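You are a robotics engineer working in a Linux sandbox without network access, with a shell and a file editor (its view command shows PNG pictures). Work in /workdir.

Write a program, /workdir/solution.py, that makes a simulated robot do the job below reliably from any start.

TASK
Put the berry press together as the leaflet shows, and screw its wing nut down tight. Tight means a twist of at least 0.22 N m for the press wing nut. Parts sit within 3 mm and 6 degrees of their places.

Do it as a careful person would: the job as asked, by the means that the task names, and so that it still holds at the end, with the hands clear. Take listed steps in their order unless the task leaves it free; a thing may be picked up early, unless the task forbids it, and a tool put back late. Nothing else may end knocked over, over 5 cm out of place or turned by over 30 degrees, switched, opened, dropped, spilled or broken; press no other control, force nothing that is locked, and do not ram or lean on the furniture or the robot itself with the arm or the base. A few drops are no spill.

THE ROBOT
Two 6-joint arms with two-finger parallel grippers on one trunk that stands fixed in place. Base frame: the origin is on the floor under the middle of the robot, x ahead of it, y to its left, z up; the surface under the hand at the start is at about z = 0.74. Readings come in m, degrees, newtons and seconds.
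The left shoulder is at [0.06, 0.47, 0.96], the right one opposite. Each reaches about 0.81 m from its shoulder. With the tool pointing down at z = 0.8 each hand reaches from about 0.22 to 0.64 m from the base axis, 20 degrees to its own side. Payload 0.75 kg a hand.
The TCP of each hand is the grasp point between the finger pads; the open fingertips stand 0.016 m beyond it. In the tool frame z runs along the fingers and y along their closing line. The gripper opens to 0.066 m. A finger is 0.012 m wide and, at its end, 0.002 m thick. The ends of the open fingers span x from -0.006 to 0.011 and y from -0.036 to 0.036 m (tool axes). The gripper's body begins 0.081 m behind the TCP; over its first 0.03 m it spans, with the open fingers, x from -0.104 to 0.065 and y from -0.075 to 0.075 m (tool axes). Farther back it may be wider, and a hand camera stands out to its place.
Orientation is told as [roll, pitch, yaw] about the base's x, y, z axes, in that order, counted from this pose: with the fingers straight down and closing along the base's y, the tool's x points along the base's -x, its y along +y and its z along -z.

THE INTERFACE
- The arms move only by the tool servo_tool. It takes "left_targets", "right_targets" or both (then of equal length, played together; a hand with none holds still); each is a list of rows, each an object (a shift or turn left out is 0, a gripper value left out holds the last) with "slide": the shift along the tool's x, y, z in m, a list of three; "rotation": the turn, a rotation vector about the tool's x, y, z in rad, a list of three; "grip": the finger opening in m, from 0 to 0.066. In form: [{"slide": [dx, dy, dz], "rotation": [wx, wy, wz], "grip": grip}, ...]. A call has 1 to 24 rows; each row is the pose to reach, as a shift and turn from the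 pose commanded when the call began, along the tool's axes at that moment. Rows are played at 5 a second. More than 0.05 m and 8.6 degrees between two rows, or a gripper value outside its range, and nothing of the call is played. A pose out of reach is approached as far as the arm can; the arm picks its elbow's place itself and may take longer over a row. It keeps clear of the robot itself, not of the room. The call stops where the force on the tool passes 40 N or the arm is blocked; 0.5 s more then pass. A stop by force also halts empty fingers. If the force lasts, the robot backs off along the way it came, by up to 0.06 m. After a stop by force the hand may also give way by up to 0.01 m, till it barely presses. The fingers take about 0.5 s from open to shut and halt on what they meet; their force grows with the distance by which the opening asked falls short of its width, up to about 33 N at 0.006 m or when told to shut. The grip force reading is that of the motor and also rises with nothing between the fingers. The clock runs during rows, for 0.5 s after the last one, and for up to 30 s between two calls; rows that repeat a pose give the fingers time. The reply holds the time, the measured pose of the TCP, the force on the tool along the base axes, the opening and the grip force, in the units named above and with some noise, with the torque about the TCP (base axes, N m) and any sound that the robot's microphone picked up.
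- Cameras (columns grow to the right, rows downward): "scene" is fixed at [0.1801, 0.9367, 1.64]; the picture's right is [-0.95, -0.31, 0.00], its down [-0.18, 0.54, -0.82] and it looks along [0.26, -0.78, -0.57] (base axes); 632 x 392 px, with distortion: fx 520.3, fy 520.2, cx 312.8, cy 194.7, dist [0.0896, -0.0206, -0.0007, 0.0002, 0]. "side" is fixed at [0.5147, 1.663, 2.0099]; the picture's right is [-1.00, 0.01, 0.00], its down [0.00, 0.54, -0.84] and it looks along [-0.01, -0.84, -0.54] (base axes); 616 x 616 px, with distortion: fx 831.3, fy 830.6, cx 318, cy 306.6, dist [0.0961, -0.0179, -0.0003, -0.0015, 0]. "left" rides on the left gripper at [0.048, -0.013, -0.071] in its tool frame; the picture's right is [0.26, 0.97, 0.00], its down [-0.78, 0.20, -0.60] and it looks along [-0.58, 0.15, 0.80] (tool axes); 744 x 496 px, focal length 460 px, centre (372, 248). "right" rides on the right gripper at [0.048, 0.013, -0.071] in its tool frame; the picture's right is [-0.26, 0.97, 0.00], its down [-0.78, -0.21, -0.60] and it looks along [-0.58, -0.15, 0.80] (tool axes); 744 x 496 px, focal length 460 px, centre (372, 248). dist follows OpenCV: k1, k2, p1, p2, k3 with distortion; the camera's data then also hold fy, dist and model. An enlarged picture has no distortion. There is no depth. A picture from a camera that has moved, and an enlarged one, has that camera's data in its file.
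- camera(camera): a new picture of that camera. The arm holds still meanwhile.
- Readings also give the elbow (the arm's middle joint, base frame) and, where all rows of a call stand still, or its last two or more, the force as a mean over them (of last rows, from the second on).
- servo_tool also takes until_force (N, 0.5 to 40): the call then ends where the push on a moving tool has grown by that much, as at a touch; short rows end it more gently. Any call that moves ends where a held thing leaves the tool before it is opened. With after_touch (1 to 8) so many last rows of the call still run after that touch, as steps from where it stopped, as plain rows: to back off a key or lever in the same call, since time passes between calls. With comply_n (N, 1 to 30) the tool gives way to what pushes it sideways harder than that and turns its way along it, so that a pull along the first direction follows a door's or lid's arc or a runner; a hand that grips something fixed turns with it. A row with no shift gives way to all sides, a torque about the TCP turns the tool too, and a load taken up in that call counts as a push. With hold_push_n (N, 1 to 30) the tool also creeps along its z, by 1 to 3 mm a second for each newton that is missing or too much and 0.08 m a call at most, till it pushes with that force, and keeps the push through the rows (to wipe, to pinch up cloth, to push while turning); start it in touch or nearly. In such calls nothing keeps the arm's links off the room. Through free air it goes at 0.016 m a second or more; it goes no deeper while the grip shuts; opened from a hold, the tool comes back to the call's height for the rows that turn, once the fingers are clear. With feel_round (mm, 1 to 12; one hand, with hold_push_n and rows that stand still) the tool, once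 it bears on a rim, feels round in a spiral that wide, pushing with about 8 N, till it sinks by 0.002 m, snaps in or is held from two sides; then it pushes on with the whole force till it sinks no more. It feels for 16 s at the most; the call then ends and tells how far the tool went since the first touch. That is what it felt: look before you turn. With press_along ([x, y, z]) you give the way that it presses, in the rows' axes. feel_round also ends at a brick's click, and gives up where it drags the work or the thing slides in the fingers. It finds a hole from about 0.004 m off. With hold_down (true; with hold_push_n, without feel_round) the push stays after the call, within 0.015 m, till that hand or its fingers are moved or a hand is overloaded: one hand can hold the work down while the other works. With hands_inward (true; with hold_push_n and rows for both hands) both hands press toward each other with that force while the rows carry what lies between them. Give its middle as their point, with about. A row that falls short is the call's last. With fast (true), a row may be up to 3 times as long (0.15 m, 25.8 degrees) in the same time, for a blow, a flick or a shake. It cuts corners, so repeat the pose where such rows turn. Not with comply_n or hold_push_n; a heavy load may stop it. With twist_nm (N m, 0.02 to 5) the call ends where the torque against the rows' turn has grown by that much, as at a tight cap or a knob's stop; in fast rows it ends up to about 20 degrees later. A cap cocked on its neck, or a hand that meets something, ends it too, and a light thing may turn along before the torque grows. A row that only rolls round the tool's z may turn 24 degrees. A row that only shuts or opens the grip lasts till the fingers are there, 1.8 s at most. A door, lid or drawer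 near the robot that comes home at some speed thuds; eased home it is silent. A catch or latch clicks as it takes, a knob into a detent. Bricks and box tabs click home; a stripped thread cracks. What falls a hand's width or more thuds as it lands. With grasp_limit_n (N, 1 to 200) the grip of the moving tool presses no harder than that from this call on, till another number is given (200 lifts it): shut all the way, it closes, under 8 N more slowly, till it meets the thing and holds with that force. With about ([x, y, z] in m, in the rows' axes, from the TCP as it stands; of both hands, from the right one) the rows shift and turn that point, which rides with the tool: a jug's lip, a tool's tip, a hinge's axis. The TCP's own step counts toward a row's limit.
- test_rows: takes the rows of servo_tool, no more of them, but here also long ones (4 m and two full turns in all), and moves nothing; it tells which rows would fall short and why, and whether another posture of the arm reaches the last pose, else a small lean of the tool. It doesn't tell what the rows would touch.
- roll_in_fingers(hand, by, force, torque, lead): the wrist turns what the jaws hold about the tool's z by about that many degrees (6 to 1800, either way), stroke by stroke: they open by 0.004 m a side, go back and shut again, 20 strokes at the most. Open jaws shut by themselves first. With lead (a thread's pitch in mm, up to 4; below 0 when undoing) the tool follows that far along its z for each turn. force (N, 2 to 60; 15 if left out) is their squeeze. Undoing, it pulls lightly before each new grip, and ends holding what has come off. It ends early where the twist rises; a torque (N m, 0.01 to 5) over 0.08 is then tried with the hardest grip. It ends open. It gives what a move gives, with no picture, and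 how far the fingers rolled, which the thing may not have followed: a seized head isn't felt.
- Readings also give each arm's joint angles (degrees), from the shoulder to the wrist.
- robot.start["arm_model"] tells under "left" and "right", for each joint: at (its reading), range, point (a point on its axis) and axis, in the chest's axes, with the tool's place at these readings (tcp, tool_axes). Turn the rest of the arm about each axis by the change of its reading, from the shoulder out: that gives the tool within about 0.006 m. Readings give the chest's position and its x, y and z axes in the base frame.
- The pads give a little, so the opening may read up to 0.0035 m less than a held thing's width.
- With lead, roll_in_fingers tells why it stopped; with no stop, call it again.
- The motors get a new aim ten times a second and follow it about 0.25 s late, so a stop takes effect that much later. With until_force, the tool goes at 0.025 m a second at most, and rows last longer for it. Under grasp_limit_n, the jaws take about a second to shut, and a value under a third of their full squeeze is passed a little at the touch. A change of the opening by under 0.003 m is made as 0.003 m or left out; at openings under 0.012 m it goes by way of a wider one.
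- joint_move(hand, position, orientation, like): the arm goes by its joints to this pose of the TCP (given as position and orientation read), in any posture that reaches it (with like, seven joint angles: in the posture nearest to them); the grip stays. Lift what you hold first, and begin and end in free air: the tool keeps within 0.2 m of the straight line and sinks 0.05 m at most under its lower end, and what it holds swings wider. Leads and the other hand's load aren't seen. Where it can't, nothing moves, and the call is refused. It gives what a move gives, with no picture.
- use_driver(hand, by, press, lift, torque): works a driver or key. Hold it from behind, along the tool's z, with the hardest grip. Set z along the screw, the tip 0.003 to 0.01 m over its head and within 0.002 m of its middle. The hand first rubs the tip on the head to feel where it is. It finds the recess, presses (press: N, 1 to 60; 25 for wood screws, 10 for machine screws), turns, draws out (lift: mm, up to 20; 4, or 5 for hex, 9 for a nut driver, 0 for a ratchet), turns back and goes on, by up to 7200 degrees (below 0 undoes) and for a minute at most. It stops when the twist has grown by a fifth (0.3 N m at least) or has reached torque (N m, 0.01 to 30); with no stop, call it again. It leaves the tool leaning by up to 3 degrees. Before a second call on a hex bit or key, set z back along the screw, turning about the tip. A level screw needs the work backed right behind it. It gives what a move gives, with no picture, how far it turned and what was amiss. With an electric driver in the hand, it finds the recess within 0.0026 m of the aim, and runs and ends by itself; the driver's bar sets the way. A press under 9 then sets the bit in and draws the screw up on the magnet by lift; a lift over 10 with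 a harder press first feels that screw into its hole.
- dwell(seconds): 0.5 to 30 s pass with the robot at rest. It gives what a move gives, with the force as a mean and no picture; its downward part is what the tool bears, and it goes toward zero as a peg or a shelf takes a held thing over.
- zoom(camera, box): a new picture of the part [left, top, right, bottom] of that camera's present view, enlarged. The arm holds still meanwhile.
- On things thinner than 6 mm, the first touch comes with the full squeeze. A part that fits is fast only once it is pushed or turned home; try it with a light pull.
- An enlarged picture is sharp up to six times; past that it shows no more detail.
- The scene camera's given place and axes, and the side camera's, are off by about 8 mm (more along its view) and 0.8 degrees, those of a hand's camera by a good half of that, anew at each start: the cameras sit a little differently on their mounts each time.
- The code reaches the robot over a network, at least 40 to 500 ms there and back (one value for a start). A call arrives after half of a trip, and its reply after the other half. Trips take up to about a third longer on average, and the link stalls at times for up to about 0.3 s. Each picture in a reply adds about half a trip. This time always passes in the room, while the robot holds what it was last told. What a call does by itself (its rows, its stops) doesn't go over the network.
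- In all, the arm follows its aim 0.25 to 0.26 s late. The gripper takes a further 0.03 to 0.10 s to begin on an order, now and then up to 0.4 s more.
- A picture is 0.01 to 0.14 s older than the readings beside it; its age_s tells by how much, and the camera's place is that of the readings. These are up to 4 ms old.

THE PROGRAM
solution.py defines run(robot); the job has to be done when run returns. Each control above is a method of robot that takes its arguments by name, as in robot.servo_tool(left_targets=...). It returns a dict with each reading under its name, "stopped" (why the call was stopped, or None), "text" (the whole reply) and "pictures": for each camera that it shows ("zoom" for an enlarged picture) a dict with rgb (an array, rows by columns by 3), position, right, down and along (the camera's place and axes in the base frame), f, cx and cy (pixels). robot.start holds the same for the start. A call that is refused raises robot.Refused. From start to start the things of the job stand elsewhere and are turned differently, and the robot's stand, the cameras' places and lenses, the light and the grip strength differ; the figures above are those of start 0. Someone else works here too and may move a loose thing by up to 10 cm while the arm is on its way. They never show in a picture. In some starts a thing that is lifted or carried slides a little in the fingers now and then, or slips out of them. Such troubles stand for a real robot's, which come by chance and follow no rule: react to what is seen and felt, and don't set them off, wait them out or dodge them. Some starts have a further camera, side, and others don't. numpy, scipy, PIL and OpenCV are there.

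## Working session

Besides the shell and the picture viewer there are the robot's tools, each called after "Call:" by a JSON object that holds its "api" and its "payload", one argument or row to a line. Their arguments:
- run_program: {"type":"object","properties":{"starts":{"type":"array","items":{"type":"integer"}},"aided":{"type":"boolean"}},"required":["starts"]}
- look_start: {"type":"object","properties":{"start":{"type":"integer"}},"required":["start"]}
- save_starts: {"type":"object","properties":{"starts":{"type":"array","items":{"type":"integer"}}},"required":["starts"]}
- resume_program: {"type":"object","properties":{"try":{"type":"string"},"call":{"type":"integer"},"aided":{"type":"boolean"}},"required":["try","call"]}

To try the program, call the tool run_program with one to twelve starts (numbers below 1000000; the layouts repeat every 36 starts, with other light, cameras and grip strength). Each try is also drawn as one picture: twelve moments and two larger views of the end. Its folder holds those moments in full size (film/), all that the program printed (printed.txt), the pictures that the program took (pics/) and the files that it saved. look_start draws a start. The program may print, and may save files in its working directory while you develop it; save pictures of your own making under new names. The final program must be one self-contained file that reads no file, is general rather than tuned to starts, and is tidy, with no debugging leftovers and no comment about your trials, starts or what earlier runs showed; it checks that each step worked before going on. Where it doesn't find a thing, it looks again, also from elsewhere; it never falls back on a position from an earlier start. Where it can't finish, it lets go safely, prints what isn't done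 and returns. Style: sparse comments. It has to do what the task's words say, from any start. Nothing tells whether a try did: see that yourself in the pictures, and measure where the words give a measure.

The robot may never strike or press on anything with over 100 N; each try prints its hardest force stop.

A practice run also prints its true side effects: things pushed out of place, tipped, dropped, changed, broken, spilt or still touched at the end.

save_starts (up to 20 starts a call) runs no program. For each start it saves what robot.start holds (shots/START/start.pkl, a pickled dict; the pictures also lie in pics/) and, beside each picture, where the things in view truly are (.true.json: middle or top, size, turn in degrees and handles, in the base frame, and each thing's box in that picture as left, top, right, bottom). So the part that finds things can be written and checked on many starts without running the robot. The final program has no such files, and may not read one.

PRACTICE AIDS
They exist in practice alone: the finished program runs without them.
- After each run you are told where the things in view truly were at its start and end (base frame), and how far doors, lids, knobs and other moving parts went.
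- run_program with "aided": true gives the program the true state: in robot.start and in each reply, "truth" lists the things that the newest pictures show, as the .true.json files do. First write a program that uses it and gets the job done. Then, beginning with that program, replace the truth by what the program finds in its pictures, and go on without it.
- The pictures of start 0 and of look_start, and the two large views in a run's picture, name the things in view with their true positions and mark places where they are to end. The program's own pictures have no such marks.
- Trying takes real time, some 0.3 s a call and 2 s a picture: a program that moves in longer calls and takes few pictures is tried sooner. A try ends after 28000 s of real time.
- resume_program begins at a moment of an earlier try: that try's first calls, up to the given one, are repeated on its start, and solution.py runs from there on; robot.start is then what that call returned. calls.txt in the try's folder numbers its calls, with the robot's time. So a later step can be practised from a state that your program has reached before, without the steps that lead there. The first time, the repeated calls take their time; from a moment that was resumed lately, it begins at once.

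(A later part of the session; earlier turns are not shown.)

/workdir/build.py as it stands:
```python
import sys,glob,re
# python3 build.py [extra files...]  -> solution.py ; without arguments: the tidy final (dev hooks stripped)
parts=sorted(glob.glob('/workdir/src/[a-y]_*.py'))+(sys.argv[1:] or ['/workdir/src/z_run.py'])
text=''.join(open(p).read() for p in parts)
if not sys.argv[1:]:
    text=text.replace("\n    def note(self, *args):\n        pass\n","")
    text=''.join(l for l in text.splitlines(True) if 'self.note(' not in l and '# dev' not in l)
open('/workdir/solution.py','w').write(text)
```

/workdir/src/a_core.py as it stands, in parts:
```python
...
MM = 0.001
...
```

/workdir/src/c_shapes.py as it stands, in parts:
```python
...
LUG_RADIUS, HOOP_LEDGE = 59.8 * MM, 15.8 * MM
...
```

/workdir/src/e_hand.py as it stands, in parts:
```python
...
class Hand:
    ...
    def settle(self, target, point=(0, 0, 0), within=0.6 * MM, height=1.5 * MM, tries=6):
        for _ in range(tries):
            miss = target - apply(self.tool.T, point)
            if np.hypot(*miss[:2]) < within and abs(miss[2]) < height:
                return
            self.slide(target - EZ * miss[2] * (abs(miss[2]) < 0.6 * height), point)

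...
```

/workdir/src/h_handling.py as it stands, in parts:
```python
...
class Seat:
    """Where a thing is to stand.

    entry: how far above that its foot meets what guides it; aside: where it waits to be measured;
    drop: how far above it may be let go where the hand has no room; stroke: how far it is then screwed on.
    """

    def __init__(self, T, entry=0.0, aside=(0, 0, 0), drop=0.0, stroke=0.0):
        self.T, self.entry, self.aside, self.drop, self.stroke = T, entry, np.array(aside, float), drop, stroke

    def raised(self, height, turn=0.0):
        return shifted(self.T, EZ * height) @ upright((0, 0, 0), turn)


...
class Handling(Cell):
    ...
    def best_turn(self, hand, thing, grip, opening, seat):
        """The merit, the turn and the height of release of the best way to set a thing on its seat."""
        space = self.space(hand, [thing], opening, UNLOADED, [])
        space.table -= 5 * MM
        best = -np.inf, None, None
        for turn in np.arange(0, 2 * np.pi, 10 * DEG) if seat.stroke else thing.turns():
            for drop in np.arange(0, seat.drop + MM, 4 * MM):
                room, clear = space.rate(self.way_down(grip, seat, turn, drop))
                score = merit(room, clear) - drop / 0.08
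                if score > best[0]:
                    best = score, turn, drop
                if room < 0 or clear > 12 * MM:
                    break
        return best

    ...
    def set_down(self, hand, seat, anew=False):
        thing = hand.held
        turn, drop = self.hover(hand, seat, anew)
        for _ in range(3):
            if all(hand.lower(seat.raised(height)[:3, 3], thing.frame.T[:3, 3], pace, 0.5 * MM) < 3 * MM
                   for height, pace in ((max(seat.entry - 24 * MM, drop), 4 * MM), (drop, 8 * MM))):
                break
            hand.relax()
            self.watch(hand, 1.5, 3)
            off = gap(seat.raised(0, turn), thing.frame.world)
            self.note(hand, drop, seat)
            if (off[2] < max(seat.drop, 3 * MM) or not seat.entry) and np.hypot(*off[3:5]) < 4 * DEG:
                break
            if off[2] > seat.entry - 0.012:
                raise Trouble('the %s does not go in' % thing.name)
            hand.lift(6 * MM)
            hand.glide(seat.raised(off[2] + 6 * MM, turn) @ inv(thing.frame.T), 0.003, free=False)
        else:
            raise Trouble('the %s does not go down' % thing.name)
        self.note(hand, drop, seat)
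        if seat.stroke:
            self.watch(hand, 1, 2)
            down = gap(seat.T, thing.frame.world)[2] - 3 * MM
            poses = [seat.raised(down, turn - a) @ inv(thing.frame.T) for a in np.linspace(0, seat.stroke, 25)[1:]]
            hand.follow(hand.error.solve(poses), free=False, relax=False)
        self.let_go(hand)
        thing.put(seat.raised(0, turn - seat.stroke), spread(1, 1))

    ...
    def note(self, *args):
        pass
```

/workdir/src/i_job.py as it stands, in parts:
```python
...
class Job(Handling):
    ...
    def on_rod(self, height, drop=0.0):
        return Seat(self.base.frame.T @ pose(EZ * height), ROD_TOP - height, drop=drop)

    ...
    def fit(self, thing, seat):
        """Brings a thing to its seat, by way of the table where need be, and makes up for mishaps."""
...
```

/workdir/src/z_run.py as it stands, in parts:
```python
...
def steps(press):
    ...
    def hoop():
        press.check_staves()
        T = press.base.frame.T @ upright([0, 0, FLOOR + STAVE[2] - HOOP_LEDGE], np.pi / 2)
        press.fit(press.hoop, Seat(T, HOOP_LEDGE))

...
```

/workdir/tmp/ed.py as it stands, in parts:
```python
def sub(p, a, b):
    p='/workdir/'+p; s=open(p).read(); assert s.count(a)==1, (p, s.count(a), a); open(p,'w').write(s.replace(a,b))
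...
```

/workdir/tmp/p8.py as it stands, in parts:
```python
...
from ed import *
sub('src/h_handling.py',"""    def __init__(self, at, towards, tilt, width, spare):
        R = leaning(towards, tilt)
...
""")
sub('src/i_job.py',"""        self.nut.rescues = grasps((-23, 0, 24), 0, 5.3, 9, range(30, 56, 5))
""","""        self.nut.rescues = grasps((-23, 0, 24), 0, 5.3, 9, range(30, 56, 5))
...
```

```bash
cd /workdir; cp -r src tmp/src_040b; python3 - <<'E'
import sys; sys.path.insert(0,'tmp')
from ed import sub
sub('src/h_handling.py','''    drop: how far above it may be let go where the hand has no room; stroke: how far it is then screwed on.
    """

    def __init__(self, T, entry=0.0, aside=(0, 0, 0), drop=0.0, stroke=0.0):
        self.T, self.entry, self.aside, self.drop, self.stroke = T, entry, np.array(aside, float), drop, stroke
''','''    drops: heights at which it may be let go, the lowest first; stroke: how far it is then screwed on.
    """

    def __init__(self, T, entry=0.0, aside=(0, 0, 0), drops=(0.0,), stroke=0.0):
        self.T, self.entry, self.aside, self.drops, self.stroke = T, entry, np.array(aside, float), drops, stroke
''')
sub('src/h_handling.py',"for drop in np.arange(0, seat.drop + MM, 4 * MM):","for drop in seat.drops:")
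sub('src/h_handling.py',"off[2] < max(seat.drop, 3 * MM)","off[2] < max(seat.drops[-1], 3 * MM)")
sub('src/h_handling.py','''        self.note(hand, drop, seat)
        if seat.stroke:
''','''        if seat.drops[0]:
            hand.settle(seat.raised(drop)[:3, 3], thing.frame.T[:3, 3], 0.7 * MM)
        self.note(hand, drop, seat)
        if seat.stroke:
''')
sub('src/i_job.py',"ROD_TOP - height, drop=drop)","ROD_TOP - height, drops=np.arange(0, drop + MM, 4 * MM))")
sub('src/z_run.py',"press.fit(press.hoop, Seat(T, HOOP_LEDGE))","press.fit(press.hoop, Seat(T, HOOP_LEDGE, drops=[3.5 * MM]))  # pressed down, it would drag the staves")
E
python3 build.py exp/trace.py src/z_run.py exp/full.py; python3 -c "import solution"; cat src/f_space.py; grep -n "def go" -A42 src/g_cell.py
```

```text
# ---------------------------------------------------------------- free space and paths

class Space:
    """Distances between one moving hand and everything else."""

    FAR = 0.04

    def __init__(self, hand, obstacles, table, width=None, load=None):
        self.hand, self.table, self.level = hand, table, False
        self.obstacles = [(body.shape, inv(body.frame.world)) for body in obstacles]
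        width = hand.width if width is None else width
        fingers = [skin + EY * side * width / 2 for skin, side in zip(hand.finger_skin, (1, -1))]
        self.points = np.concatenate(fingers + [hand.palm_skin] + ([] if load is None else [load]))

    def measure(self, T, points):
        X = points @ np.swapaxes(T[:, :3, :3], 1, 2) + T[:, None, :3, 3]
        low, high = X.min(1), X.max(1)
        least = np.minimum(low[:, 2] - self.table, self.FAR)
        middle, radius = (low + high) / 2, np.linalg.norm(high - low, axis=1) / 2
        for shape, back in self.obstacles:
            c = apply(back, middle)
            off = np.linalg.norm(c - np.clip(c, shape.low, shape.high), axis=1)
            rows = np.flatnonzero(off < radius + self.FAR)
            if len(rows):
                P = apply(back, X[rows])
                i, j = np.nonzero(((P > shape.low - self.FAR) & (P < shape.high + self.FAR)).all(2))
                if len(i):
                    np.minimum.at(least, rows[i], shape.distance(P[i, j]))
        return least

    def clearance(self, Q):
        Q = np.atleast_2d(Q)
        least = self.measure(self.hand.error.true(Q), self.points)
        for T, skin in zip(self.hand.chain.links(Q), self.hand.link_skin):
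            least = np.minimum(least, self.measure(T, skin))
        return least

    def rate(self, poses):
        """The least joint room and clearance over tool poses that follow one another."""
        Q = self.hand.error.solve(poses)
        room = self.hand.chain.room(Q).min()
        if room < 0 or (len(Q) > 1 and np.abs(np.diff(Q, axis=0)).max() > 2):
            return min(room, -1e-3), -1.0
        return room, self.clearance(Q).min()

    def length(self, a, b):
        d = np.abs(b - a)
        return np.linalg.norm(d * [0.6, 0.6, 0.45, 0.13, 0.25, 0.12], axis=-1)

    def leg(self, a, b, shares):
        """Joints between a and b: on a straight line, or such that the tool moves straight and keeps its load level."""
        if not self.level:
            return a + np.outer(shares, b - a)
        A, B = self.hand.error.true(np.array([a, b]))
        return self.hand.error.solve([A @ step(d) for d in np.outer(shares, gap(A, B))])

    def passable(self, a, b, need):
        Q = self.leg(a, b, np.linspace(0, 1, int(self.length(a, b) / 0.014) + 2))
        room = self.hand.chain.room(Q)
        if room.min() < min(room[0], room[-1], 2 * DEG) - DEG or np.abs(np.diff(Q, axis=0)).max() > 0.3:
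            return False
        return all((self.clearance(part) > need(part)).all() for part in (Q[2::4], Q) if len(part))

    def route(self, goal):
        """Joint waypoints to goal by a lazily checked road map, or None."""
        start, error, rng = self.hand.q, self.hand.error, np.random.default_rng(0)
        ends = np.array([start, goal])
        tight = self.clearance(ends) - 1.5 * MM

        def need(Q):
            return np.minimum(margin, np.min([c + 0.12 * self.length(e, Q) for c, e in zip(tight, ends)], 0))

        for count, margin in ((50, 0.018), (120, 0.011), (250, 0.005)):
            if self.passable(start, goal, need):
                return [goal]
            poses = [shifted(T, EZ * up - T[:3, 2] * back) for T in error.true(ends)
                     for up, back in ((0, 0.04), (0.04, 0), (0.03, 0.03), (0.02, 0.08))]
            for _ in range(count):
                share = rng.choice([0, 0, 1, 1, rng.random()])
                T = error.true(self.leg(start, goal, [share])[0])
                inward = unit((self.hand.chain.shoulder - T[:3, 3]) * [1, 1, 0])
                d = EZ * rng.uniform(0, 0.2) + inward * rng.uniform(0, 0.15) * rng.integers(2)
                poses.append(shifted(T, d + rng.normal(0, 0.0003 * count, 3) * rng.integers(2)))
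            nodes = error.solve(poses)
            nodes = nodes[self.hand.chain.room(nodes) > 2 * DEG]
            nodes = np.r_[ends, nodes[self.clearance(nodes) > need(nodes)]] if len(nodes) else ends
            cost = self.length(nodes[:, None], nodes[None]) + 0.04
            cost[0, 1] = cost[1, 0] = np.inf
            checked = set()
            for _ in range(4 * count):
                total, before = dijkstra(cost, indices=1, return_predecessors=True)
                if np.isinf(total[0]):
                    break
                way = [0]
                while way[-1] != 1:
                    way.append(before[way[-1]])
                for i, j in zip(way, way[1:]):
                    if (i, j) not in checked and not self.passable(nodes[i], nodes[j], need):
                        cost[i, j] = cost[j, i] = np.inf
                        break
                    checked.add((i, j))
                else:
                    return list(nodes[way[1:]])
        return None

    def travel(self, route, opening=None, pace=0.03):
        hand = self.hand
        for q in route:
            n = int(1.3 * self.length(hand.q, q) / pace) + 2
            t = np.linspace(0, 1, n + 1)[1:]
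            hand.follow(self.leg(hand.q, q, 0.4 * t + 0.6 * t * t * (3 - 2 * t)), grip=opening)
122:    def go(self, hand, T, opening=None, polite=False):
123-        space = self.space(hand, width=opening and max(opening, hand.width))
124-        for space.level in (True, False) if hand.held is self.plate else (False,):
125-            route = space.route(hand.error.solve(T))
126-            if route:
127-                return space.travel(route, opening)
128-        if polite:
129-            raise Trouble('no free way for the %s arm' % hand.name)
130-        self.go(self.other(hand), self.rest_pose(self.other(hand)), polite=True)
131-        self.go(hand, T, opening, polite=True)
132-
133-    def rest_pose(self, hand):
134-        """A drawn-in pose that hides the least of the table from the room's cameras."""
135-        area = np.array([[x, y, self.table + 0.05] for x in np.linspace(0.4, 0.75, 8) for y in np.linspace(-0.5, 0.3, 17)])
136-        side, options = np.sign(hand.chain.shoulder[1]), []
137-        for swing in side * np.radians([-15, 0, 15, 35] if side > 0 else [-15, 0, 12]):
138-            T = pose(hand.chain.shoulder + 0.2 * heading(swing) + 0.09 * EZ, leaning(swing, 5 * DEG))
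139-            parts = zip([link.shape for link in hand.links] + [PALM], hand.chain.links(hand.chain.inverse(T)))
140-            hidden = sum(shape.hides(apply(inv(F), eye.frame.T[:3, 3]), apply(inv(F), area), 0.01).sum()
141-                         for shape, F in parts for eye in self.eyes)
142-            options.append((hidden + side * swing, T))
143-        return min(options, key=lambda option: option[0])[1]
144-
145-    def rest(self, hand):
146-        self.go(hand, self.rest_pose(hand))
147-
148-    def zooms(self, centre, radius):
149-        return [view for view in (eye.picture(centre, radius) for eye in self.eyes) if view]
150-
151-    def stage(self, views, subjects):
152-        """Tells each view what to fit and what only hides; gives the frames that may move."""
153-        marks = [t for t in self.marks if t.cov is not None and t not in subjects]
154-        scenery = self.known() + [body for hand in self.hands for body in hand.bodies]
155-        free = {thing.frame: thing.cov for thing in subjects}
156-        for view in views:
157-            unseen = [body for hand in self.hands if view.frame is hand.camera for body in hand.links + [hand.lens]]
158-            view.bodies = marks + list(subjects)
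159-            view.screens = [body for body in scenery if body not in view.bodies + unseen]
160-        for hand in self.hands:
161-            if hand.held in subjects or any(view.frame is hand.camera for view in views):
162-                free[hand.tool] = hand.error.covariance(hand.q)
163-        for eye in self.eyes:
164-            if any(view.frame is eye.frame for view in views):
```

Call:
{"api": "run_program", "payload": {
  "starts": [250,251,252,253,254,255,256,257,258,259,260,261],
  "aided": true
}}

```text
start 250: the program ran to its end; ended at 2427 s after 1258 calls; force stops 0; side effects: none; picture: runs/041_start250/film.png
truly, at the start (base frame, m): press stave middle [0.502, 0.284, 0.803], turned -90.0 degrees; press stave middle [0.502, 0.22, 0.803], turned -90.0 degrees; press stave middle [0.502, 0.156, 0.803], turned -90.0 degrees; press stave middle [0.55, 0.284, 0.803], turned -90.0 degrees; press stave middle [0.55, 0.22, 0.803], turned -90.0 degrees; press stave middle [0.55, 0.156, 0.803], turned -90.0 degrees; press stave middle [0.598, 0.284, 0.803], turned -90.0 degrees; press stave middle [0.598, 0.22, 0.803], turned -90.0 degrees; press stave middle [0.598, 0.156, 0.803], turned -90.0 degrees; drain grid middle [0.599, -0.22, 0.75], turned -82.0 degrees; basket hoop middle [0.383, -0.221, 0.758], turned -114.0 degrees; pressing plate middle [0.426, -0.425, 0.783], turned -92.0 degrees; pressing block middle [0.624, -0.364, 0.756], turned -105.0 degrees; thrust collar middle [0.567, -0.438, 0.745], turned -129.0 degrees; press wing nut middle [0.718, -0.382, 0.758], turned -66.0 degrees
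truly, at the end (base frame, m): press stave middle [0.582, -0.031, 0.835], turned -70.0 degrees; press stave middle [0.558, -0.098, 0.835], turned -150.0 degrees; press stave middle [0.474, -0.05, 0.835], turned -90.0 degrees; press stave middle [0.558, -0.002, 0.835], turned -30.0 degrees; press stave middle [0.52, 0.005, 0.835], turned 10.0 degrees; press stave middle [0.52, -0.105, 0.835], turned 170.0 degrees; press stave middle [0.583, -0.069, 0.835], turned -110.0 degrees; press stave middle [0.487, -0.086, 0.835], turned -50.0 degrees; press stave middle [0.487, -0.013, 0.835], turned -130.0 degrees; drain grid middle [0.53, -0.05, 0.79], turned -10.0 degrees; basket hoop middle [0.529, -0.05, 0.893], turned -89.0 degrees; pressing plate middle [0.529, -0.05, 0.842], turned -11.0 degrees; pressing block middle [0.529, -0.05, 0.901], turned -94.0 degrees; thrust collar middle [0.531, -0.05, 0.922], turned -102.0 degrees; press wing nut middle [0.53, -0.05, 0.946], turned 62.0 degrees
the thrust collar is not where it was
DONE xyz [ -0.    0.1 188. ] yaw 61.6 tilt 0.5 TRUE [  0.   0. 206.] yaw 62.0 tilt 0; believed [  0.1   0.  205.5]
real 2333 s, robot 2426 s, calls 1258

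start 251: the program ran to its end; ended at 2867 s after 1267 calls; force stops 0; side effects: none; picture: runs/041_start251/film.png
truly, at the start (base frame, m): press stave middle [0.502, 0.284, 0.803], turned -90.0 degrees; press stave middle [0.502, 0.22, 0.803], turned -90.0 degrees; press stave middle [0.502, 0.156, 0.803], turned -90.0 degrees; press stave middle [0.55, 0.284, 0.803], turned -90.0 degrees; press stave middle [0.55, 0.22, 0.803], turned -90.0 degrees; press stave middle [0.55, 0.156, 0.803], turned -90.0 degrees; press stave middle [0.598, 0.284, 0.803], turned -90.0 degrees; press stave middle [0.598, 0.22, 0.803], turned -90.0 degrees; press stave middle [0.598, 0.156, 0.803], turned -90.0 degrees; drain grid middle [0.67, -0.268, 0.75], turned -87.0 degrees; basket hoop middle [0.428, -0.252, 0.758], turned -103.0 degrees; pressing plate middle [0.407, -0.419, 0.783], turned -60.0 degrees; pressing block middle [0.574, -0.265, 0.756], turned -87.0 degrees; thrust collar middle [0.763, -0.435, 0.745], turned -107.0 degrees; press wing nut middle [0.758, -0.247, 0.758], turned -106.0 degrees
truly, at the end (base frame, m): press stave middle [0.582, -0.031, 0.835], turned -70.0 degrees; press stave middle [0.558, -0.099, 0.835], turned -150.0 degrees; press stave middle [0.474, -0.05, 0.835], turned -90.0 degrees; press stave middle [0.557, -0.002, 0.835], turned -30.0 degrees; press stave middle [0.521, 0.004, 0.835], turned 10.0 degrees; press stave middle [0.521, -0.105, 0.835], turned 171.0 degrees; press stave middle [0.583, -0.069, 0.835], turned -110.0 degrees; press stave middle [0.488, -0.086, 0.835], turned -50.0 degrees; press stave middle [0.487, -0.014, 0.835], turned -129.0 degrees; drain grid middle [0.53, -0.05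, 0.79], turned -60.0 degrees; basket hoop middle [0.529, -0.052, 0.893], turned 90.0 degrees; pressing plate middle [0.529, -0.05, 0.842], turned 22.0 degrees; pressing block middle [0.531, -0.05, 0.901], turned -7.0 degrees; thrust collar middle [0.53, -0.051, 0.922], turned -127.0 degrees; press wing nut middle [0.53, -0.05, 0.946], turned -120.0 degrees
DONE xyz [ -0.1  -0.  188.1] yaw 59.6 tilt 0.4 TRUE [  0.   0. 206.] yaw -120.0 tilt 0; believed [  0.1  -0.  205.5]
real 2483 s, robot 2867 s, calls 1267

start 252: the program ran to its end; ended at 2468 s after 1219 calls; force stops 0; side effects: none; picture: runs/041_start252/film.png
truly, at the start (base frame, m): press stave middle [0.502, 0.284, 0.803], turned -90.0 degrees; press stave middle [0.502, 0.22, 0.803], turned -90.0 degrees; press stave middle [0.502, 0.156, 0.803], turned -90.0 degrees; press stave middle [0.55, 0.284, 0.803], turned -90.0 degrees; press stave middle [0.55, 0.22, 0.803], turned -90.0 degrees; press stave middle [0.55, 0.156, 0.803], turned -90.0 degrees; press stave middle [0.598, 0.284, 0.803], turned -90.0 degrees; press stave middle [0.598, 0.22, 0.803], turned -90.0 degrees; press stave middle [0.598, 0.156, 0.803], turned -90.0 degrees; drain grid middle [0.641, -0.251, 0.75], turned -78.0 degrees; basket hoop middle [0.449, -0.254, 0.758], turned -88.0 degrees; pressing plate middle [0.497, -0.409, 0.783], turned -74.0 degrees; pressing block middle [0.632, -0.366, 0.756], turned -81.0 degrees; thrust collar middle [0.597, -0.468, 0.745], turned -83.0 degrees; press wing nut middle [0.724, -0.395, 0.758], turned -124.0 degrees
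truly, at the end (base frame, m): press stave middle [0.582, -0.031, 0.835], turned -70.0 degrees; press stave middle [0.558, -0.099, 0.835], turned -150.0 degrees; press stave middle [0.474, -0.05, 0.835], turned -90.0 degrees; press stave middle [0.558, -0.002, 0.835], turned -31.0 degrees; press stave middle [0.52, 0.005, 0.835], turned 10.0 degrees; press stave middle [0.52, -0.105, 0.835], turned 170.0 degrees; press stave middle [0.583, -0.069, 0.835], turned -109.0 degrees; press stave middle [0.487, -0.086, 0.835], turned -50.0 degrees; press stave middle [0.487, -0.014, 0.835], turned -130.0 degrees; drain grid middle [0.53, -0.05, 0.79], turned 9.0 degrees; basket hoop middle [0.529, -0.05, 0.893], turned 91.0 degrees; pressing plate middle [0.529, -0.05, 0.842], turned -2.0 degrees; pressing block middle [0.53, -0.051, 0.901], turned 19.0 degrees; thrust collar middle [0.531, -0.05, 0.922], turned -23.0 degrees; press wing nut middle [0.53, -0.05, 0.946], turned -118.0 degrees
DONE xyz [ -0.    0.1 188.1] yaw 61.8 tilt 0.3 TRUE [  0.   0. 206.] yaw -118.0 tilt 0; believed [  0.1   0.1 205.5]
real 2364 s, robot 2468 s, calls 1219

start 253: the program ran to its end; ended at 2245 s after 1243 calls; force stops 0; side effects: none; picture: runs/041_start253/film.png
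truly, at the start (base frame, m): press stave middle [0.502, 0.284, 0.803], turned -90.0 degrees; press stave middle [0.502, 0.22, 0.803], turned -90.0 degrees; press stave middle [0.502, 0.156, 0.803], turned -90.0 degrees; press stave middle [0.55, 0.284, 0.803], turned -90.0 degrees; press stave middle [0.55, 0.22, 0.803], turned -90.0 degrees; press stave middle [0.55, 0.156, 0.803], turned -90.0 degrees; press stave middle [0.598, 0.284, 0.803], turned -90.0 degrees; press stave middle [0.598, 0.22, 0.803], turned -90.0 degrees; press stave middle [0.598, 0.156, 0.803], turned -90.0 degrees; drain grid middle [0.658, -0.255, 0.75], turned -110.0 degrees; basket hoop middle [0.467, -0.276, 0.758], turned -84.0 degrees; pressing plate middle [0.447, -0.441, 0.783], turned -94.0 degrees; pressing block middle [0.622, -0.365, 0.756], turned -88.0 degrees; thrust collar middle [0.552, -0.413, 0.745], turned -57.0 degrees; press wing nut middle [0.694, -0.4, 0.758], turned -106.0 degrees
truly, at the end (base frame, m): press stave middle [0.583, -0.03, 0.835], turned -70.0 degrees; press stave middle [0.558, -0.098, 0.835], turned -150.0 degrees; press stave middle [0.474, -0.05, 0.835], turned -90.0 degrees; press stave middle [0.558, -0.002, 0.835], turned -30.0 degrees; press stave middle [0.52, 0.005, 0.835], turned 10.0 degrees; press stave middle [0.521, -0.105, 0.835], turned 171.0 degrees; press stave middle [0.583, -0.069, 0.835], turned -110.0 degrees; press stave middle [0.487, -0.086, 0.835], turned -50.0 degrees; press stave middle [0.487, -0.014, 0.835], turned -130.0 degrees; drain grid middle [0.53, -0.05, 0.79], turned -36.0 degrees; basket hoop middle [0.53, -0.05, 0.893], turned -90.0 degrees; pressing plate middle [0.529, -0.05, 0.842], turned -25.0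 degrees; pressing block middle [0.531, -0.05, 0.901], turned 8.0 degrees; thrust collar middle [0.53, -0.049, 0.922], turned -24.0 degrees; press wing nut middle [0.53, -0.05, 0.946], turned -111.0 degrees
the pressing plate is not where it was
DONE xyz [ -0.1   0.  188.1] yaw 69.4 tilt 0.4 TRUE [  0.   0. 206.] yaw -111.0 tilt 0; believed [  0.   -0.  205.5]
real 2087 s, robot 2245 s, calls 1243

start 254: the program ran to its end; ended at 2811 s after 1314 calls; force stops 0; side effects: none; picture: runs/041_start254/film.png
truly, at the start (base frame, m): press stave middle [0.502, 0.284, 0.803], turned -90.0 degrees; press stave middle [0.502, 0.22, 0.803], turned -90.0 degrees; press stave middle [0.502, 0.156, 0.803], turned -90.0 degrees; press stave middle [0.55, 0.284, 0.803], turned -90.0 degrees; press stave middle [0.55, 0.22, 0.803], turned -90.0 degrees; press stave middle [0.55, 0.156, 0.803], turned -90.0 degrees; press stave middle [0.598, 0.284, 0.803], turned -90.0 degrees; press stave middle [0.598, 0.22, 0.803], turned -90.0 degrees; press stave middle [0.598, 0.156, 0.803], turned -90.0 degrees; drain grid middle [0.696, -0.226, 0.75], turned -97.0 degrees; basket hoop middle [0.489, -0.27, 0.758], turned -94.0 degrees; pressing plate middle [0.513, -0.436, 0.783], turned -75.0 degrees; pressing block middle [0.624, -0.372, 0.756], turned -95.0 degrees; thrust collar middle [0.611, -0.466, 0.745], turned -109.0 degrees; press wing nut middle [0.685, -0.333, 0.758], turned -90.0 degrees
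truly, at the end (base frame, m): press stave middle [0.582, -0.031, 0.835], turned -69.0 degrees; press stave middle [0.558, -0.098, 0.835], turned -150.0 degrees; press stave middle [0.474, -0.05, 0.835], turned -90.0 degrees; press stave middle [0.558, -0.002, 0.835], turned -30.0 degrees; press stave middle [0.521, 0.005, 0.835], turned 9.0 degrees; press stave middle [0.521, -0.105, 0.835], turned 170.0 degrees; press stave middle [0.582, -0.069, 0.835], turned -110.0 degrees; press stave middle [0.487, -0.086, 0.835], turned -50.0 degrees; press stave middle [0.487, -0.014, 0.835], turned -130.0 degrees; drain grid middle [0.53, -0.05, 0.79], turned -135.0 degrees; basket hoop middle [0.529, -0.051, 0.893], turned -91.0 degrees; pressing plate middle [0.529, -0.05, 0.842], turned -135.0 degrees; pressing block middle [0.53, -0.05, 0.901], turned -16.0 degrees; thrust collar middle [0.53, -0.05, 0.922], turned -139.0 degrees; press wing nut middle [0.53, -0.05, 0.946], turned -122.0 degrees
the drain grid is not where it was
the right arm was stopped: stopped in row 8 (right hand): the held thing left the tool; the commanded pose is now the measured one
DONE xyz [ -0.1   0.  188.1] yaw 58.5 tilt 0.3 TRUE [  0.   0. 206.] yaw -122.0 tilt 0; believed [  0.   -0.  205.5]
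real 2608 s, robot 2811 s, calls 1314

start 255: the program ran to its end; ended at 2170 s after 1235 calls; force stops 0; side effects: none; picture: runs/041_start255/film.png
truly, at the start (base frame, m): press stave middle [0.502, 0.284, 0.803], turned -90.0 degrees; press stave middle [0.502, 0.22, 0.803], turned -90.0 degrees; press stave middle [0.502, 0.156, 0.803], turned -90.0 degrees; press stave middle [0.55, 0.284, 0.803], turned -90.0 degrees; press stave middle [0.55, 0.22, 0.803], turned -90.0 degrees; press stave middle [0.55, 0.156, 0.803], turned -90.0 degrees; press stave middle [0.598, 0.284, 0.803], turned -90.0 degrees; press stave middle [0.598, 0.22, 0.803], turned -90.0 degrees; press stave middle [0.598, 0.156, 0.803], turned -90.0 degrees; drain grid middle [0.667, -0.22, 0.75], turned -86.0 degrees; basket hoop middle [0.466, -0.263, 0.758], turned -84.0 degrees; pressing plate middle [0.475, -0.445, 0.783], turned -60.0 degrees; pressing block middle [0.637, -0.312, 0.756], turned -79.0 degrees; thrust collar middle [0.683, -0.459, 0.745], turned -119.0 degrees; press wing nut middle [0.709, -0.368, 0.758], turned -95.0 degrees
truly, at the end (base frame, m): press stave middle [0.582, -0.031, 0.835], turned -69.0 degrees; press stave middle [0.558, -0.099, 0.835], turned -149.0 degrees; press stave middle [0.474, -0.05, 0.835], turned -90.0 degrees; press stave middle [0.558, -0.002, 0.835], turned -30.0 degrees; press stave middle [0.52, 0.005, 0.835], turned 10.0 degrees; press stave middle [0.52, -0.105, 0.835], turned 171.0 degrees; press stave middle [0.582, -0.069, 0.835], turned -110.0 degrees; press stave middle [0.487, -0.086, 0.835], turned -50.0 degrees; press stave middle [0.487, -0.014, 0.835], turned -130.0 degrees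; drain grid middle [0.53, -0.05, 0.79], turned -14.0 degrees; basket hoop middle [0.529, -0.051, 0.893], turned -90.0 degrees; pressing plate middle [0.53, -0.05, 0.842], turned -117.0 degrees; pressing block middle [0.531, -0.05, 0.901], turned -58.0 degrees; thrust collar middle [0.531, -0.049, 0.922], turned -88.0 degrees; press wing nut middle [0.53, -0.05, 0.946], turned -112.0 degrees
DONE xyz [ -0.    0.  188.1] yaw 68.4 tilt 0.4 TRUE [  0.   0. 206.] yaw -112.0 tilt 0; believed [  0.1  -0.  205.5]
real 2125 s, robot 2170 s, calls 1235

start 256: the program ran to its end; ended at 2275 s after 1255 calls; force stops 0; side effects: none; picture: runs/041_start256/film.png
truly, at the start (base frame, m): press stave middle [0.502, 0.284, 0.803], turned -90.0 degrees; press stave middle [0.502, 0.22, 0.803], turned -90.0 degrees; press stave middle [0.502, 0.156, 0.803], turned -90.0 degrees; press stave middle [0.55, 0.284, 0.803], turned -90.0 degrees; press stave middle [0.55, 0.22, 0.803], turned -90.0 degrees; press stave middle [0.55, 0.156, 0.803], turned -90.0 degrees; press stave middle [0.598, 0.284, 0.803], turned -90.0 degrees; press stave middle [0.598, 0.22, 0.803], turned -90.0 degrees; press stave middle [0.598, 0.156, 0.803], turned -90.0 degrees; drain grid middle [0.662, -0.248, 0.75], turned -123.0 degrees; basket hoop middle [0.483, -0.259, 0.758], turned -96.0 degrees; pressing plate middle [0.431, -0.417, 0.783], turned -118.0 degrees; pressing block middle [0.607, -0.363, 0.756], turned -107.0 degrees; thrust collar middle [0.664, -0.447, 0.745], turned -108.0 degrees; press wing nut middle [0.743, -0.398, 0.758], turned -102.0 degrees
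truly, at the end (base frame, m): press stave middle [0.582, -0.031, 0.835], turned -70.0 degrees; press stave middle [0.558, -0.098, 0.835], turned -150.0 degrees; press stave middle [0.474, -0.05, 0.835], turned -90.0 degrees; press stave middle [0.557, -0.002, 0.835], turned -30.0 degrees; press stave middle [0.52, 0.006, 0.835], turned 10.0 degrees; press stave middle [0.521, -0.105, 0.835], turned 170.0 degrees; press stave middle [0.582, -0.07, 0.835], turned -109.0 degrees; press stave middle [0.487, -0.086, 0.835], turned -50.0 degrees; press stave middle [0.487, -0.014, 0.835], turned -130.0 degrees; drain grid middle [0.53, -0.05, 0.79], turned -168.0 degrees; basket hoop middle [0.529, -0.05, 0.893], turned -90.0 degrees; pressing plate middle [0.529, -0.049, 0.842], turned 161.0 degrees; pressing block middle [0.53, -0.049, 0.901], turned -97.0 degrees; thrust collar middle [0.53, -0.05, 0.922], turned -57.0 degrees; press wing nut middle [0.53, -0.05, 0.946], turned -122.0 degrees
the right arm was stopped: stopped in row 6 (right hand): the held thing left the tool; the commanded pose is now the measured one
DONE xyz [ -0.1   0.1 188.1] yaw 58.5 tilt 0.5 TRUE [  0.   0. 206.] yaw -122.0 tilt 0; believed [  0.    0.  205.5]
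real 2098 s, robot 2275 s, calls 1255

start 257: the program ran to its end; ended at 2512 s after 1239 calls; force stops 0; side effects: none; picture: runs/041_start257/film.png
truly, at the start (base frame, m): press stave middle [0.502, 0.284, 0.803], turned -90.0 degrees; press stave middle [0.502, 0.22, 0.803], turned -90.0 degrees; press stave middle [0.502, 0.156, 0.803], turned -90.0 degrees; press stave middle [0.55, 0.284, 0.803], turned -90.0 degrees; press stave middle [0.55, 0.22, 0.803], turned -90.0 degrees; press stave middle [0.55, 0.156, 0.803], turned -90.0 degrees; press stave middle [0.598, 0.284, 0.803], turned -90.0 degrees; press stave middle [0.598, 0.22, 0.803], turned -90.0 degrees; press stave middle [0.598, 0.156, 0.803], turned -90.0 degrees; drain grid middle [0.636, -0.236, 0.75], turned -111.0 degrees; basket hoop middle [0.458, -0.258, 0.758], turned -99.0 degrees; pressing plate middle [0.46, -0.43, 0.783], turned -79.0 degrees; pressing block middle [0.581, -0.345, 0.756], turned -97.0 degrees; thrust collar middle [0.669, -0.478, 0.745], turned -71.0 degrees; press wing nut middle [0.7, -0.388, 0.758], turned -75.0 degrees
truly, at the end (base frame, m): press stave middle [0.582, -0.031, 0.835], turned -69.0 degrees; press stave middle [0.558, -0.098, 0.835], turned -150.0 degrees; press stave middle [0.474, -0.05, 0.835], turned -90.0 degrees; press stave middle [0.558, -0.002, 0.835], turned -30.0 degrees; press stave middle [0.52, 0.005, 0.835], turned 10.0 degrees; press stave middle [0.52, -0.105, 0.835], turned 170.0 degrees; press stave middle [0.583, -0.069, 0.835], turned -110.0 degrees; press stave middle [0.488, -0.086, 0.835], turned -50.0 degrees; press stave middle [0.487, -0.014, 0.835], turned -130.0 degrees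; drain grid middle [0.531, -0.05, 0.79], turned -151.0 degrees; basket hoop middle [0.529, -0.05, 0.893], turned -90.0 degrees; pressing plate middle [0.529, -0.049, 0.842], turned 2.0 degrees; pressing block middle [0.53, -0.049, 0.901], turned -7.0 degrees; thrust collar middle [0.531, -0.05, 0.922], turned 28.0 degrees; press wing nut middle [0.53, -0.05, 0.946], turned 72.0 degrees
DONE xyz [ -0.1   0.1 188.1] yaw 71.7 tilt 0.4 TRUE [  0.   0. 206.] yaw 72.0 tilt 0; believed [  0.    0.  205.5]
real 2363 s, robot 2512 s, calls 1239

start 258: the program ran to its end; ended at 2345 s after 1216 calls; force stops 0; side effects: none; picture: runs/041_start258/film.png
truly, at the start (base frame, m): press stave middle [0.502, 0.284, 0.803], turned -90.0 degrees; press stave middle [0.502, 0.22, 0.803], turned -90.0 degrees; press stave middle [0.502, 0.156, 0.803], turned -90.0 degrees; press stave middle [0.55, 0.284, 0.803], turned -90.0 degrees; press stave middle [0.55, 0.22, 0.803], turned -90.0 degrees; press stave middle [0.55, 0.156, 0.803], turned -90.0 degrees; press stave middle [0.598, 0.284, 0.803], turned -90.0 degrees; press stave middle [0.598, 0.22, 0.803], turned -90.0 degrees; press stave middle [0.598, 0.156, 0.803], turned -90.0 degrees; drain grid middle [0.721, -0.261, 0.75], turned -78.0 degrees; basket hoop middle [0.499, -0.252, 0.758], turned -93.0 degrees; pressing plate middle [0.491, -0.428, 0.783], turned -59.0 degrees; pressing block middle [0.642, -0.355, 0.756], turned -93.0 degrees; thrust collar middle [0.636, -0.442, 0.745], turned -62.0 degrees; press wing nut middle [0.756, -0.396, 0.758], turned -84.0 degrees
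truly, at the end (base frame, m): press stave middle [0.582, -0.031, 0.835], turned -70.0 degrees; press stave middle [0.558, -0.098, 0.835], turned -150.0 degrees; press stave middle [0.474, -0.05, 0.835], turned -90.0 degrees; press stave middle [0.557, -0.002, 0.835], turned -30.0 degrees; press stave middle [0.52, 0.005, 0.835], turned 9.0 degrees; press stave middle [0.52, -0.106, 0.835], turned 170.0 degrees; press stave middle [0.583, -0.069, 0.835], turned -110.0 degrees; press stave middle [0.487, -0.086, 0.835], turned -50.0 degrees; press stave middle [0.487, -0.014, 0.835], turned -130.0 degrees; drain grid middle [0.53, -0.05, 0.79], turned -65.0 degrees; basket hoop middle [0.529, -0.051, 0.893], turned -90.0 degrees; pressing plate middle [0.529, -0.049, 0.842], turned -135.0 degrees; pressing block middle [0.531, -0.05, 0.901], turned -14.0 degrees; thrust collar middle [0.531, -0.049, 0.922], turned -41.0 degrees; press wing nut middle [0.53, -0.05, 0.946], turned 58.0 degrees
DONE xyz [ -0.1   0.1 188. ] yaw 58.2 tilt 0.3 TRUE [  0.   0. 206.] yaw 58.0 tilt 0; believed [  0.    0.1 205.5]
real 2226 s, robot 2345 s, calls 1216

start 259: the program ran to its end; ended at 2745 s after 1223 calls; force stops 0; side effects: none; picture: runs/041_start259/film.png
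truly, at the start (base frame, m): press stave middle [0.502, 0.284, 0.803], turned -90.0 degrees; press stave middle [0.502, 0.22, 0.803], turned -90.0 degrees; press stave middle [0.502, 0.156, 0.803], turned -90.0 degrees; press stave middle [0.55, 0.284, 0.803], turned -90.0 degrees; press stave middle [0.55, 0.22, 0.803], turned -90.0 degrees; press stave middle [0.55, 0.156, 0.803], turned -90.0 degrees; press stave middle [0.598, 0.284, 0.803], turned -90.0 degrees; press stave middle [0.598, 0.22, 0.803], turned -90.0 degrees; press stave middle [0.598, 0.156, 0.803], turned -90.0 degrees; drain grid middle [0.558, -0.234, 0.75], turned -82.0 degrees; basket hoop middle [0.407, -0.236, 0.758], turned -106.0 degrees; pressing plate middle [0.507, -0.429, 0.783], turned -122.0 degrees; pressing block middle [0.681, -0.364, 0.756], turned -67.0 degrees; thrust collar middle [0.651, -0.449, 0.745], turned -127.0 degrees; press wing nut middle [0.697, -0.264, 0.758], turned -105.0 degrees
truly, at the end (base frame, m): press stave middle [0.583, -0.031, 0.835], turned -70.0 degrees; press stave middle [0.558, -0.099, 0.835], turned -150.0 degrees; press stave middle [0.474, -0.05, 0.835], turned -90.0 degrees; press stave middle [0.558, -0.002, 0.835], turned -31.0 degrees; press stave middle [0.52, 0.005, 0.835], turned 10.0 degrees; press stave middle [0.52, -0.105, 0.835], turned 171.0 degrees; press stave middle [0.582, -0.069, 0.835], turned -110.0 degrees; press stave middle [0.487, -0.086, 0.835], turned -51.0 degrees; press stave middle [0.487, -0.014, 0.835], turned -130.0 degrees; drain grid middle [0.529, -0.05, 0.79], turned -130.0 degrees; basket hoop middle [0.529, -0.051, 0.893], turned -90.0 degrees; pressing plate middle [0.529, -0.049, 0.842],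 turned -54.0 degrees; pressing block middle [0.53, -0.051, 0.901], turned -37.0 degrees; thrust collar middle [0.531, -0.05, 0.922], turned -77.0 degrees; press wing nut middle [0.53, -0.05, 0.946], turned -121.0 degrees
DONE xyz [ -0.1  -0.  188.1] yaw 58.9 tilt 0.4 TRUE [  0.   0. 206.] yaw -121.0 tilt 0; believed [ -0.   -0.1 205.6]
real 2361 s, robot 2745 s, calls 1223

start 260: the program ran to its end; ended at 2277 s after 1228 calls; force stops 0; side effects: none; picture: runs/041_start260/film.png
truly, at the start (base frame, m): press stave middle [0.502, 0.284, 0.803], turned -90.0 degrees; press stave middle [0.502, 0.22, 0.803], turned -90.0 degrees; press stave middle [0.502, 0.156, 0.803], turned -90.0 degrees; press stave middle [0.55, 0.284, 0.803], turned -90.0 degrees; press stave middle [0.55, 0.22, 0.803], turned -90.0 degrees; press stave middle [0.55, 0.156, 0.803], turned -90.0 degrees; press stave middle [0.598, 0.284, 0.803], turned -90.0 degrees; press stave middle [0.598, 0.22, 0.803], turned -90.0 degrees; press stave middle [0.598, 0.156, 0.803], turned -90.0 degrees; drain grid middle [0.673, -0.263, 0.75], turned -101.0 degrees; basket hoop middle [0.424, -0.277, 0.758], turned -94.0 degrees; pressing plate middle [0.47, -0.446, 0.783], turned -101.0 degrees; pressing block middle [0.641, -0.373, 0.756], turned -105.0 degrees; thrust collar middle [0.572, -0.432, 0.745], turned -105.0 degrees; press wing nut middle [0.72, -0.38, 0.758], turned -101.0 degrees
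truly, at the end (base frame, m): press stave middle [0.582, -0.031, 0.835], turned -70.0 degrees; press stave middle [0.558, -0.098, 0.835], turned -150.0 degrees; press stave middle [0.474, -0.05, 0.835], turned -90.0 degrees; press stave middle [0.558, -0.001, 0.835], turned -30.0 degrees; press stave middle [0.52, 0.005, 0.835], turned 10.0 degrees; press stave middle [0.521, -0.105, 0.835], turned 170.0 degrees; press stave middle [0.583, -0.07, 0.835], turned -110.0 degrees; press stave middle [0.488, -0.086, 0.835], turned -50.0 degrees; press stave middle [0.487, -0.014, 0.835], turned -130.0 degrees; drain grid middle [0.53, -0.05, 0.79], turned -85.0 degrees; basket hoop middle [0.53, -0.051, 0.893], turned 89.0 degrees; pressing plate middle [0.529, -0.049, 0.842], turned -27.0 degrees; pressing block middle [0.531, -0.05, 0.901], turned -15.0 degrees; thrust collar middle [0.53, -0.049, 0.922], turned -65.0 degrees; press wing nut middle [0.53, -0.05, 0.946], turned -121.0 degrees
the thrust collar is not where it was
DONE xyz [ -0.2   0.1 188. ] yaw 58.8 tilt 0.6 TRUE [  0.   0. 206.] yaw -121.0 tilt 0; believed [  0.    0.  205.5]
real 2190 s, robot 2277 s, calls 1228

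start 261: the program ran to its end; ended at 2445 s after 1252 calls; force stops 0; side effects: none; picture: runs/041_start261/film.png
truly, at the start (base frame, m): press stave middle [0.502, 0.284, 0.803], turned -90.0 degrees; press stave middle [0.502, 0.22, 0.803], turned -90.0 degrees; press stave middle [0.502, 0.156, 0.803], turned -90.0 degrees; press stave middle [0.55, 0.284, 0.803], turned -90.0 degrees; press stave middle [0.55, 0.22, 0.803], turned -90.0 degrees; press stave middle [0.55, 0.156, 0.803], turned -90.0 degrees; press stave middle [0.598, 0.284, 0.803], turned -90.0 degrees; press stave middle [0.598, 0.22, 0.803], turned -90.0 degrees; press stave middle [0.598, 0.156, 0.803], turned -90.0 degrees; drain grid middle [0.68, -0.231, 0.75], turned -120.0 degrees; basket hoop middle [0.444, -0.279, 0.758], turned -86.0 degrees; pressing plate middle [0.518, -0.431, 0.783], turned -88.0 degrees; pressing block middle [0.637, -0.349, 0.756], turned -108.0 degrees; thrust collar middle [0.656, -0.457, 0.745], turned -75.0 degrees; press wing nut middle [0.707, -0.371, 0.758], turned -86.0 degrees
truly, at the end (base frame, m): press stave middle [0.582, -0.031, 0.835], turned -70.0 degrees; press stave middle [0.558, -0.098, 0.835], turned -150.0 degrees; press stave middle [0.474, -0.05, 0.835], turned -91.0 degrees; press stave middle [0.558, -0.002, 0.835], turned -30.0 degrees; press stave middle [0.52, 0.006, 0.835], turned 10.0 degrees; press stave middle [0.521, -0.105, 0.835], turned 170.0 degrees; press stave middle [0.582, -0.069, 0.835], turned -110.0 degrees; press stave middle [0.487, -0.086, 0.835], turned -50.0 degrees; press stave middle [0.488, -0.014, 0.835], turned -130.0 degrees; drain grid middle [0.53, -0.05,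 0.79], turned -109.0 degrees; basket hoop middle [0.531, -0.05, 0.893], turned 90.0 degrees; pressing plate middle [0.529, -0.05, 0.842], turned -17.0 degrees; pressing block middle [0.531, -0.049, 0.901], turned -27.0 degrees; thrust collar middle [0.531, -0.049, 0.922], turned -35.0 degrees; press wing nut middle [0.53, -0.05, 0.946], turned -121.0 degrees
DONE xyz [ -0.1  -0.  188.1] yaw 58.6 tilt 0.3 TRUE [  0.   0. 206.] yaw -121.0 tilt 0; believed [ -0.   -0.  205.5]
real 2261 s, robot 2445 s, calls 1252
```

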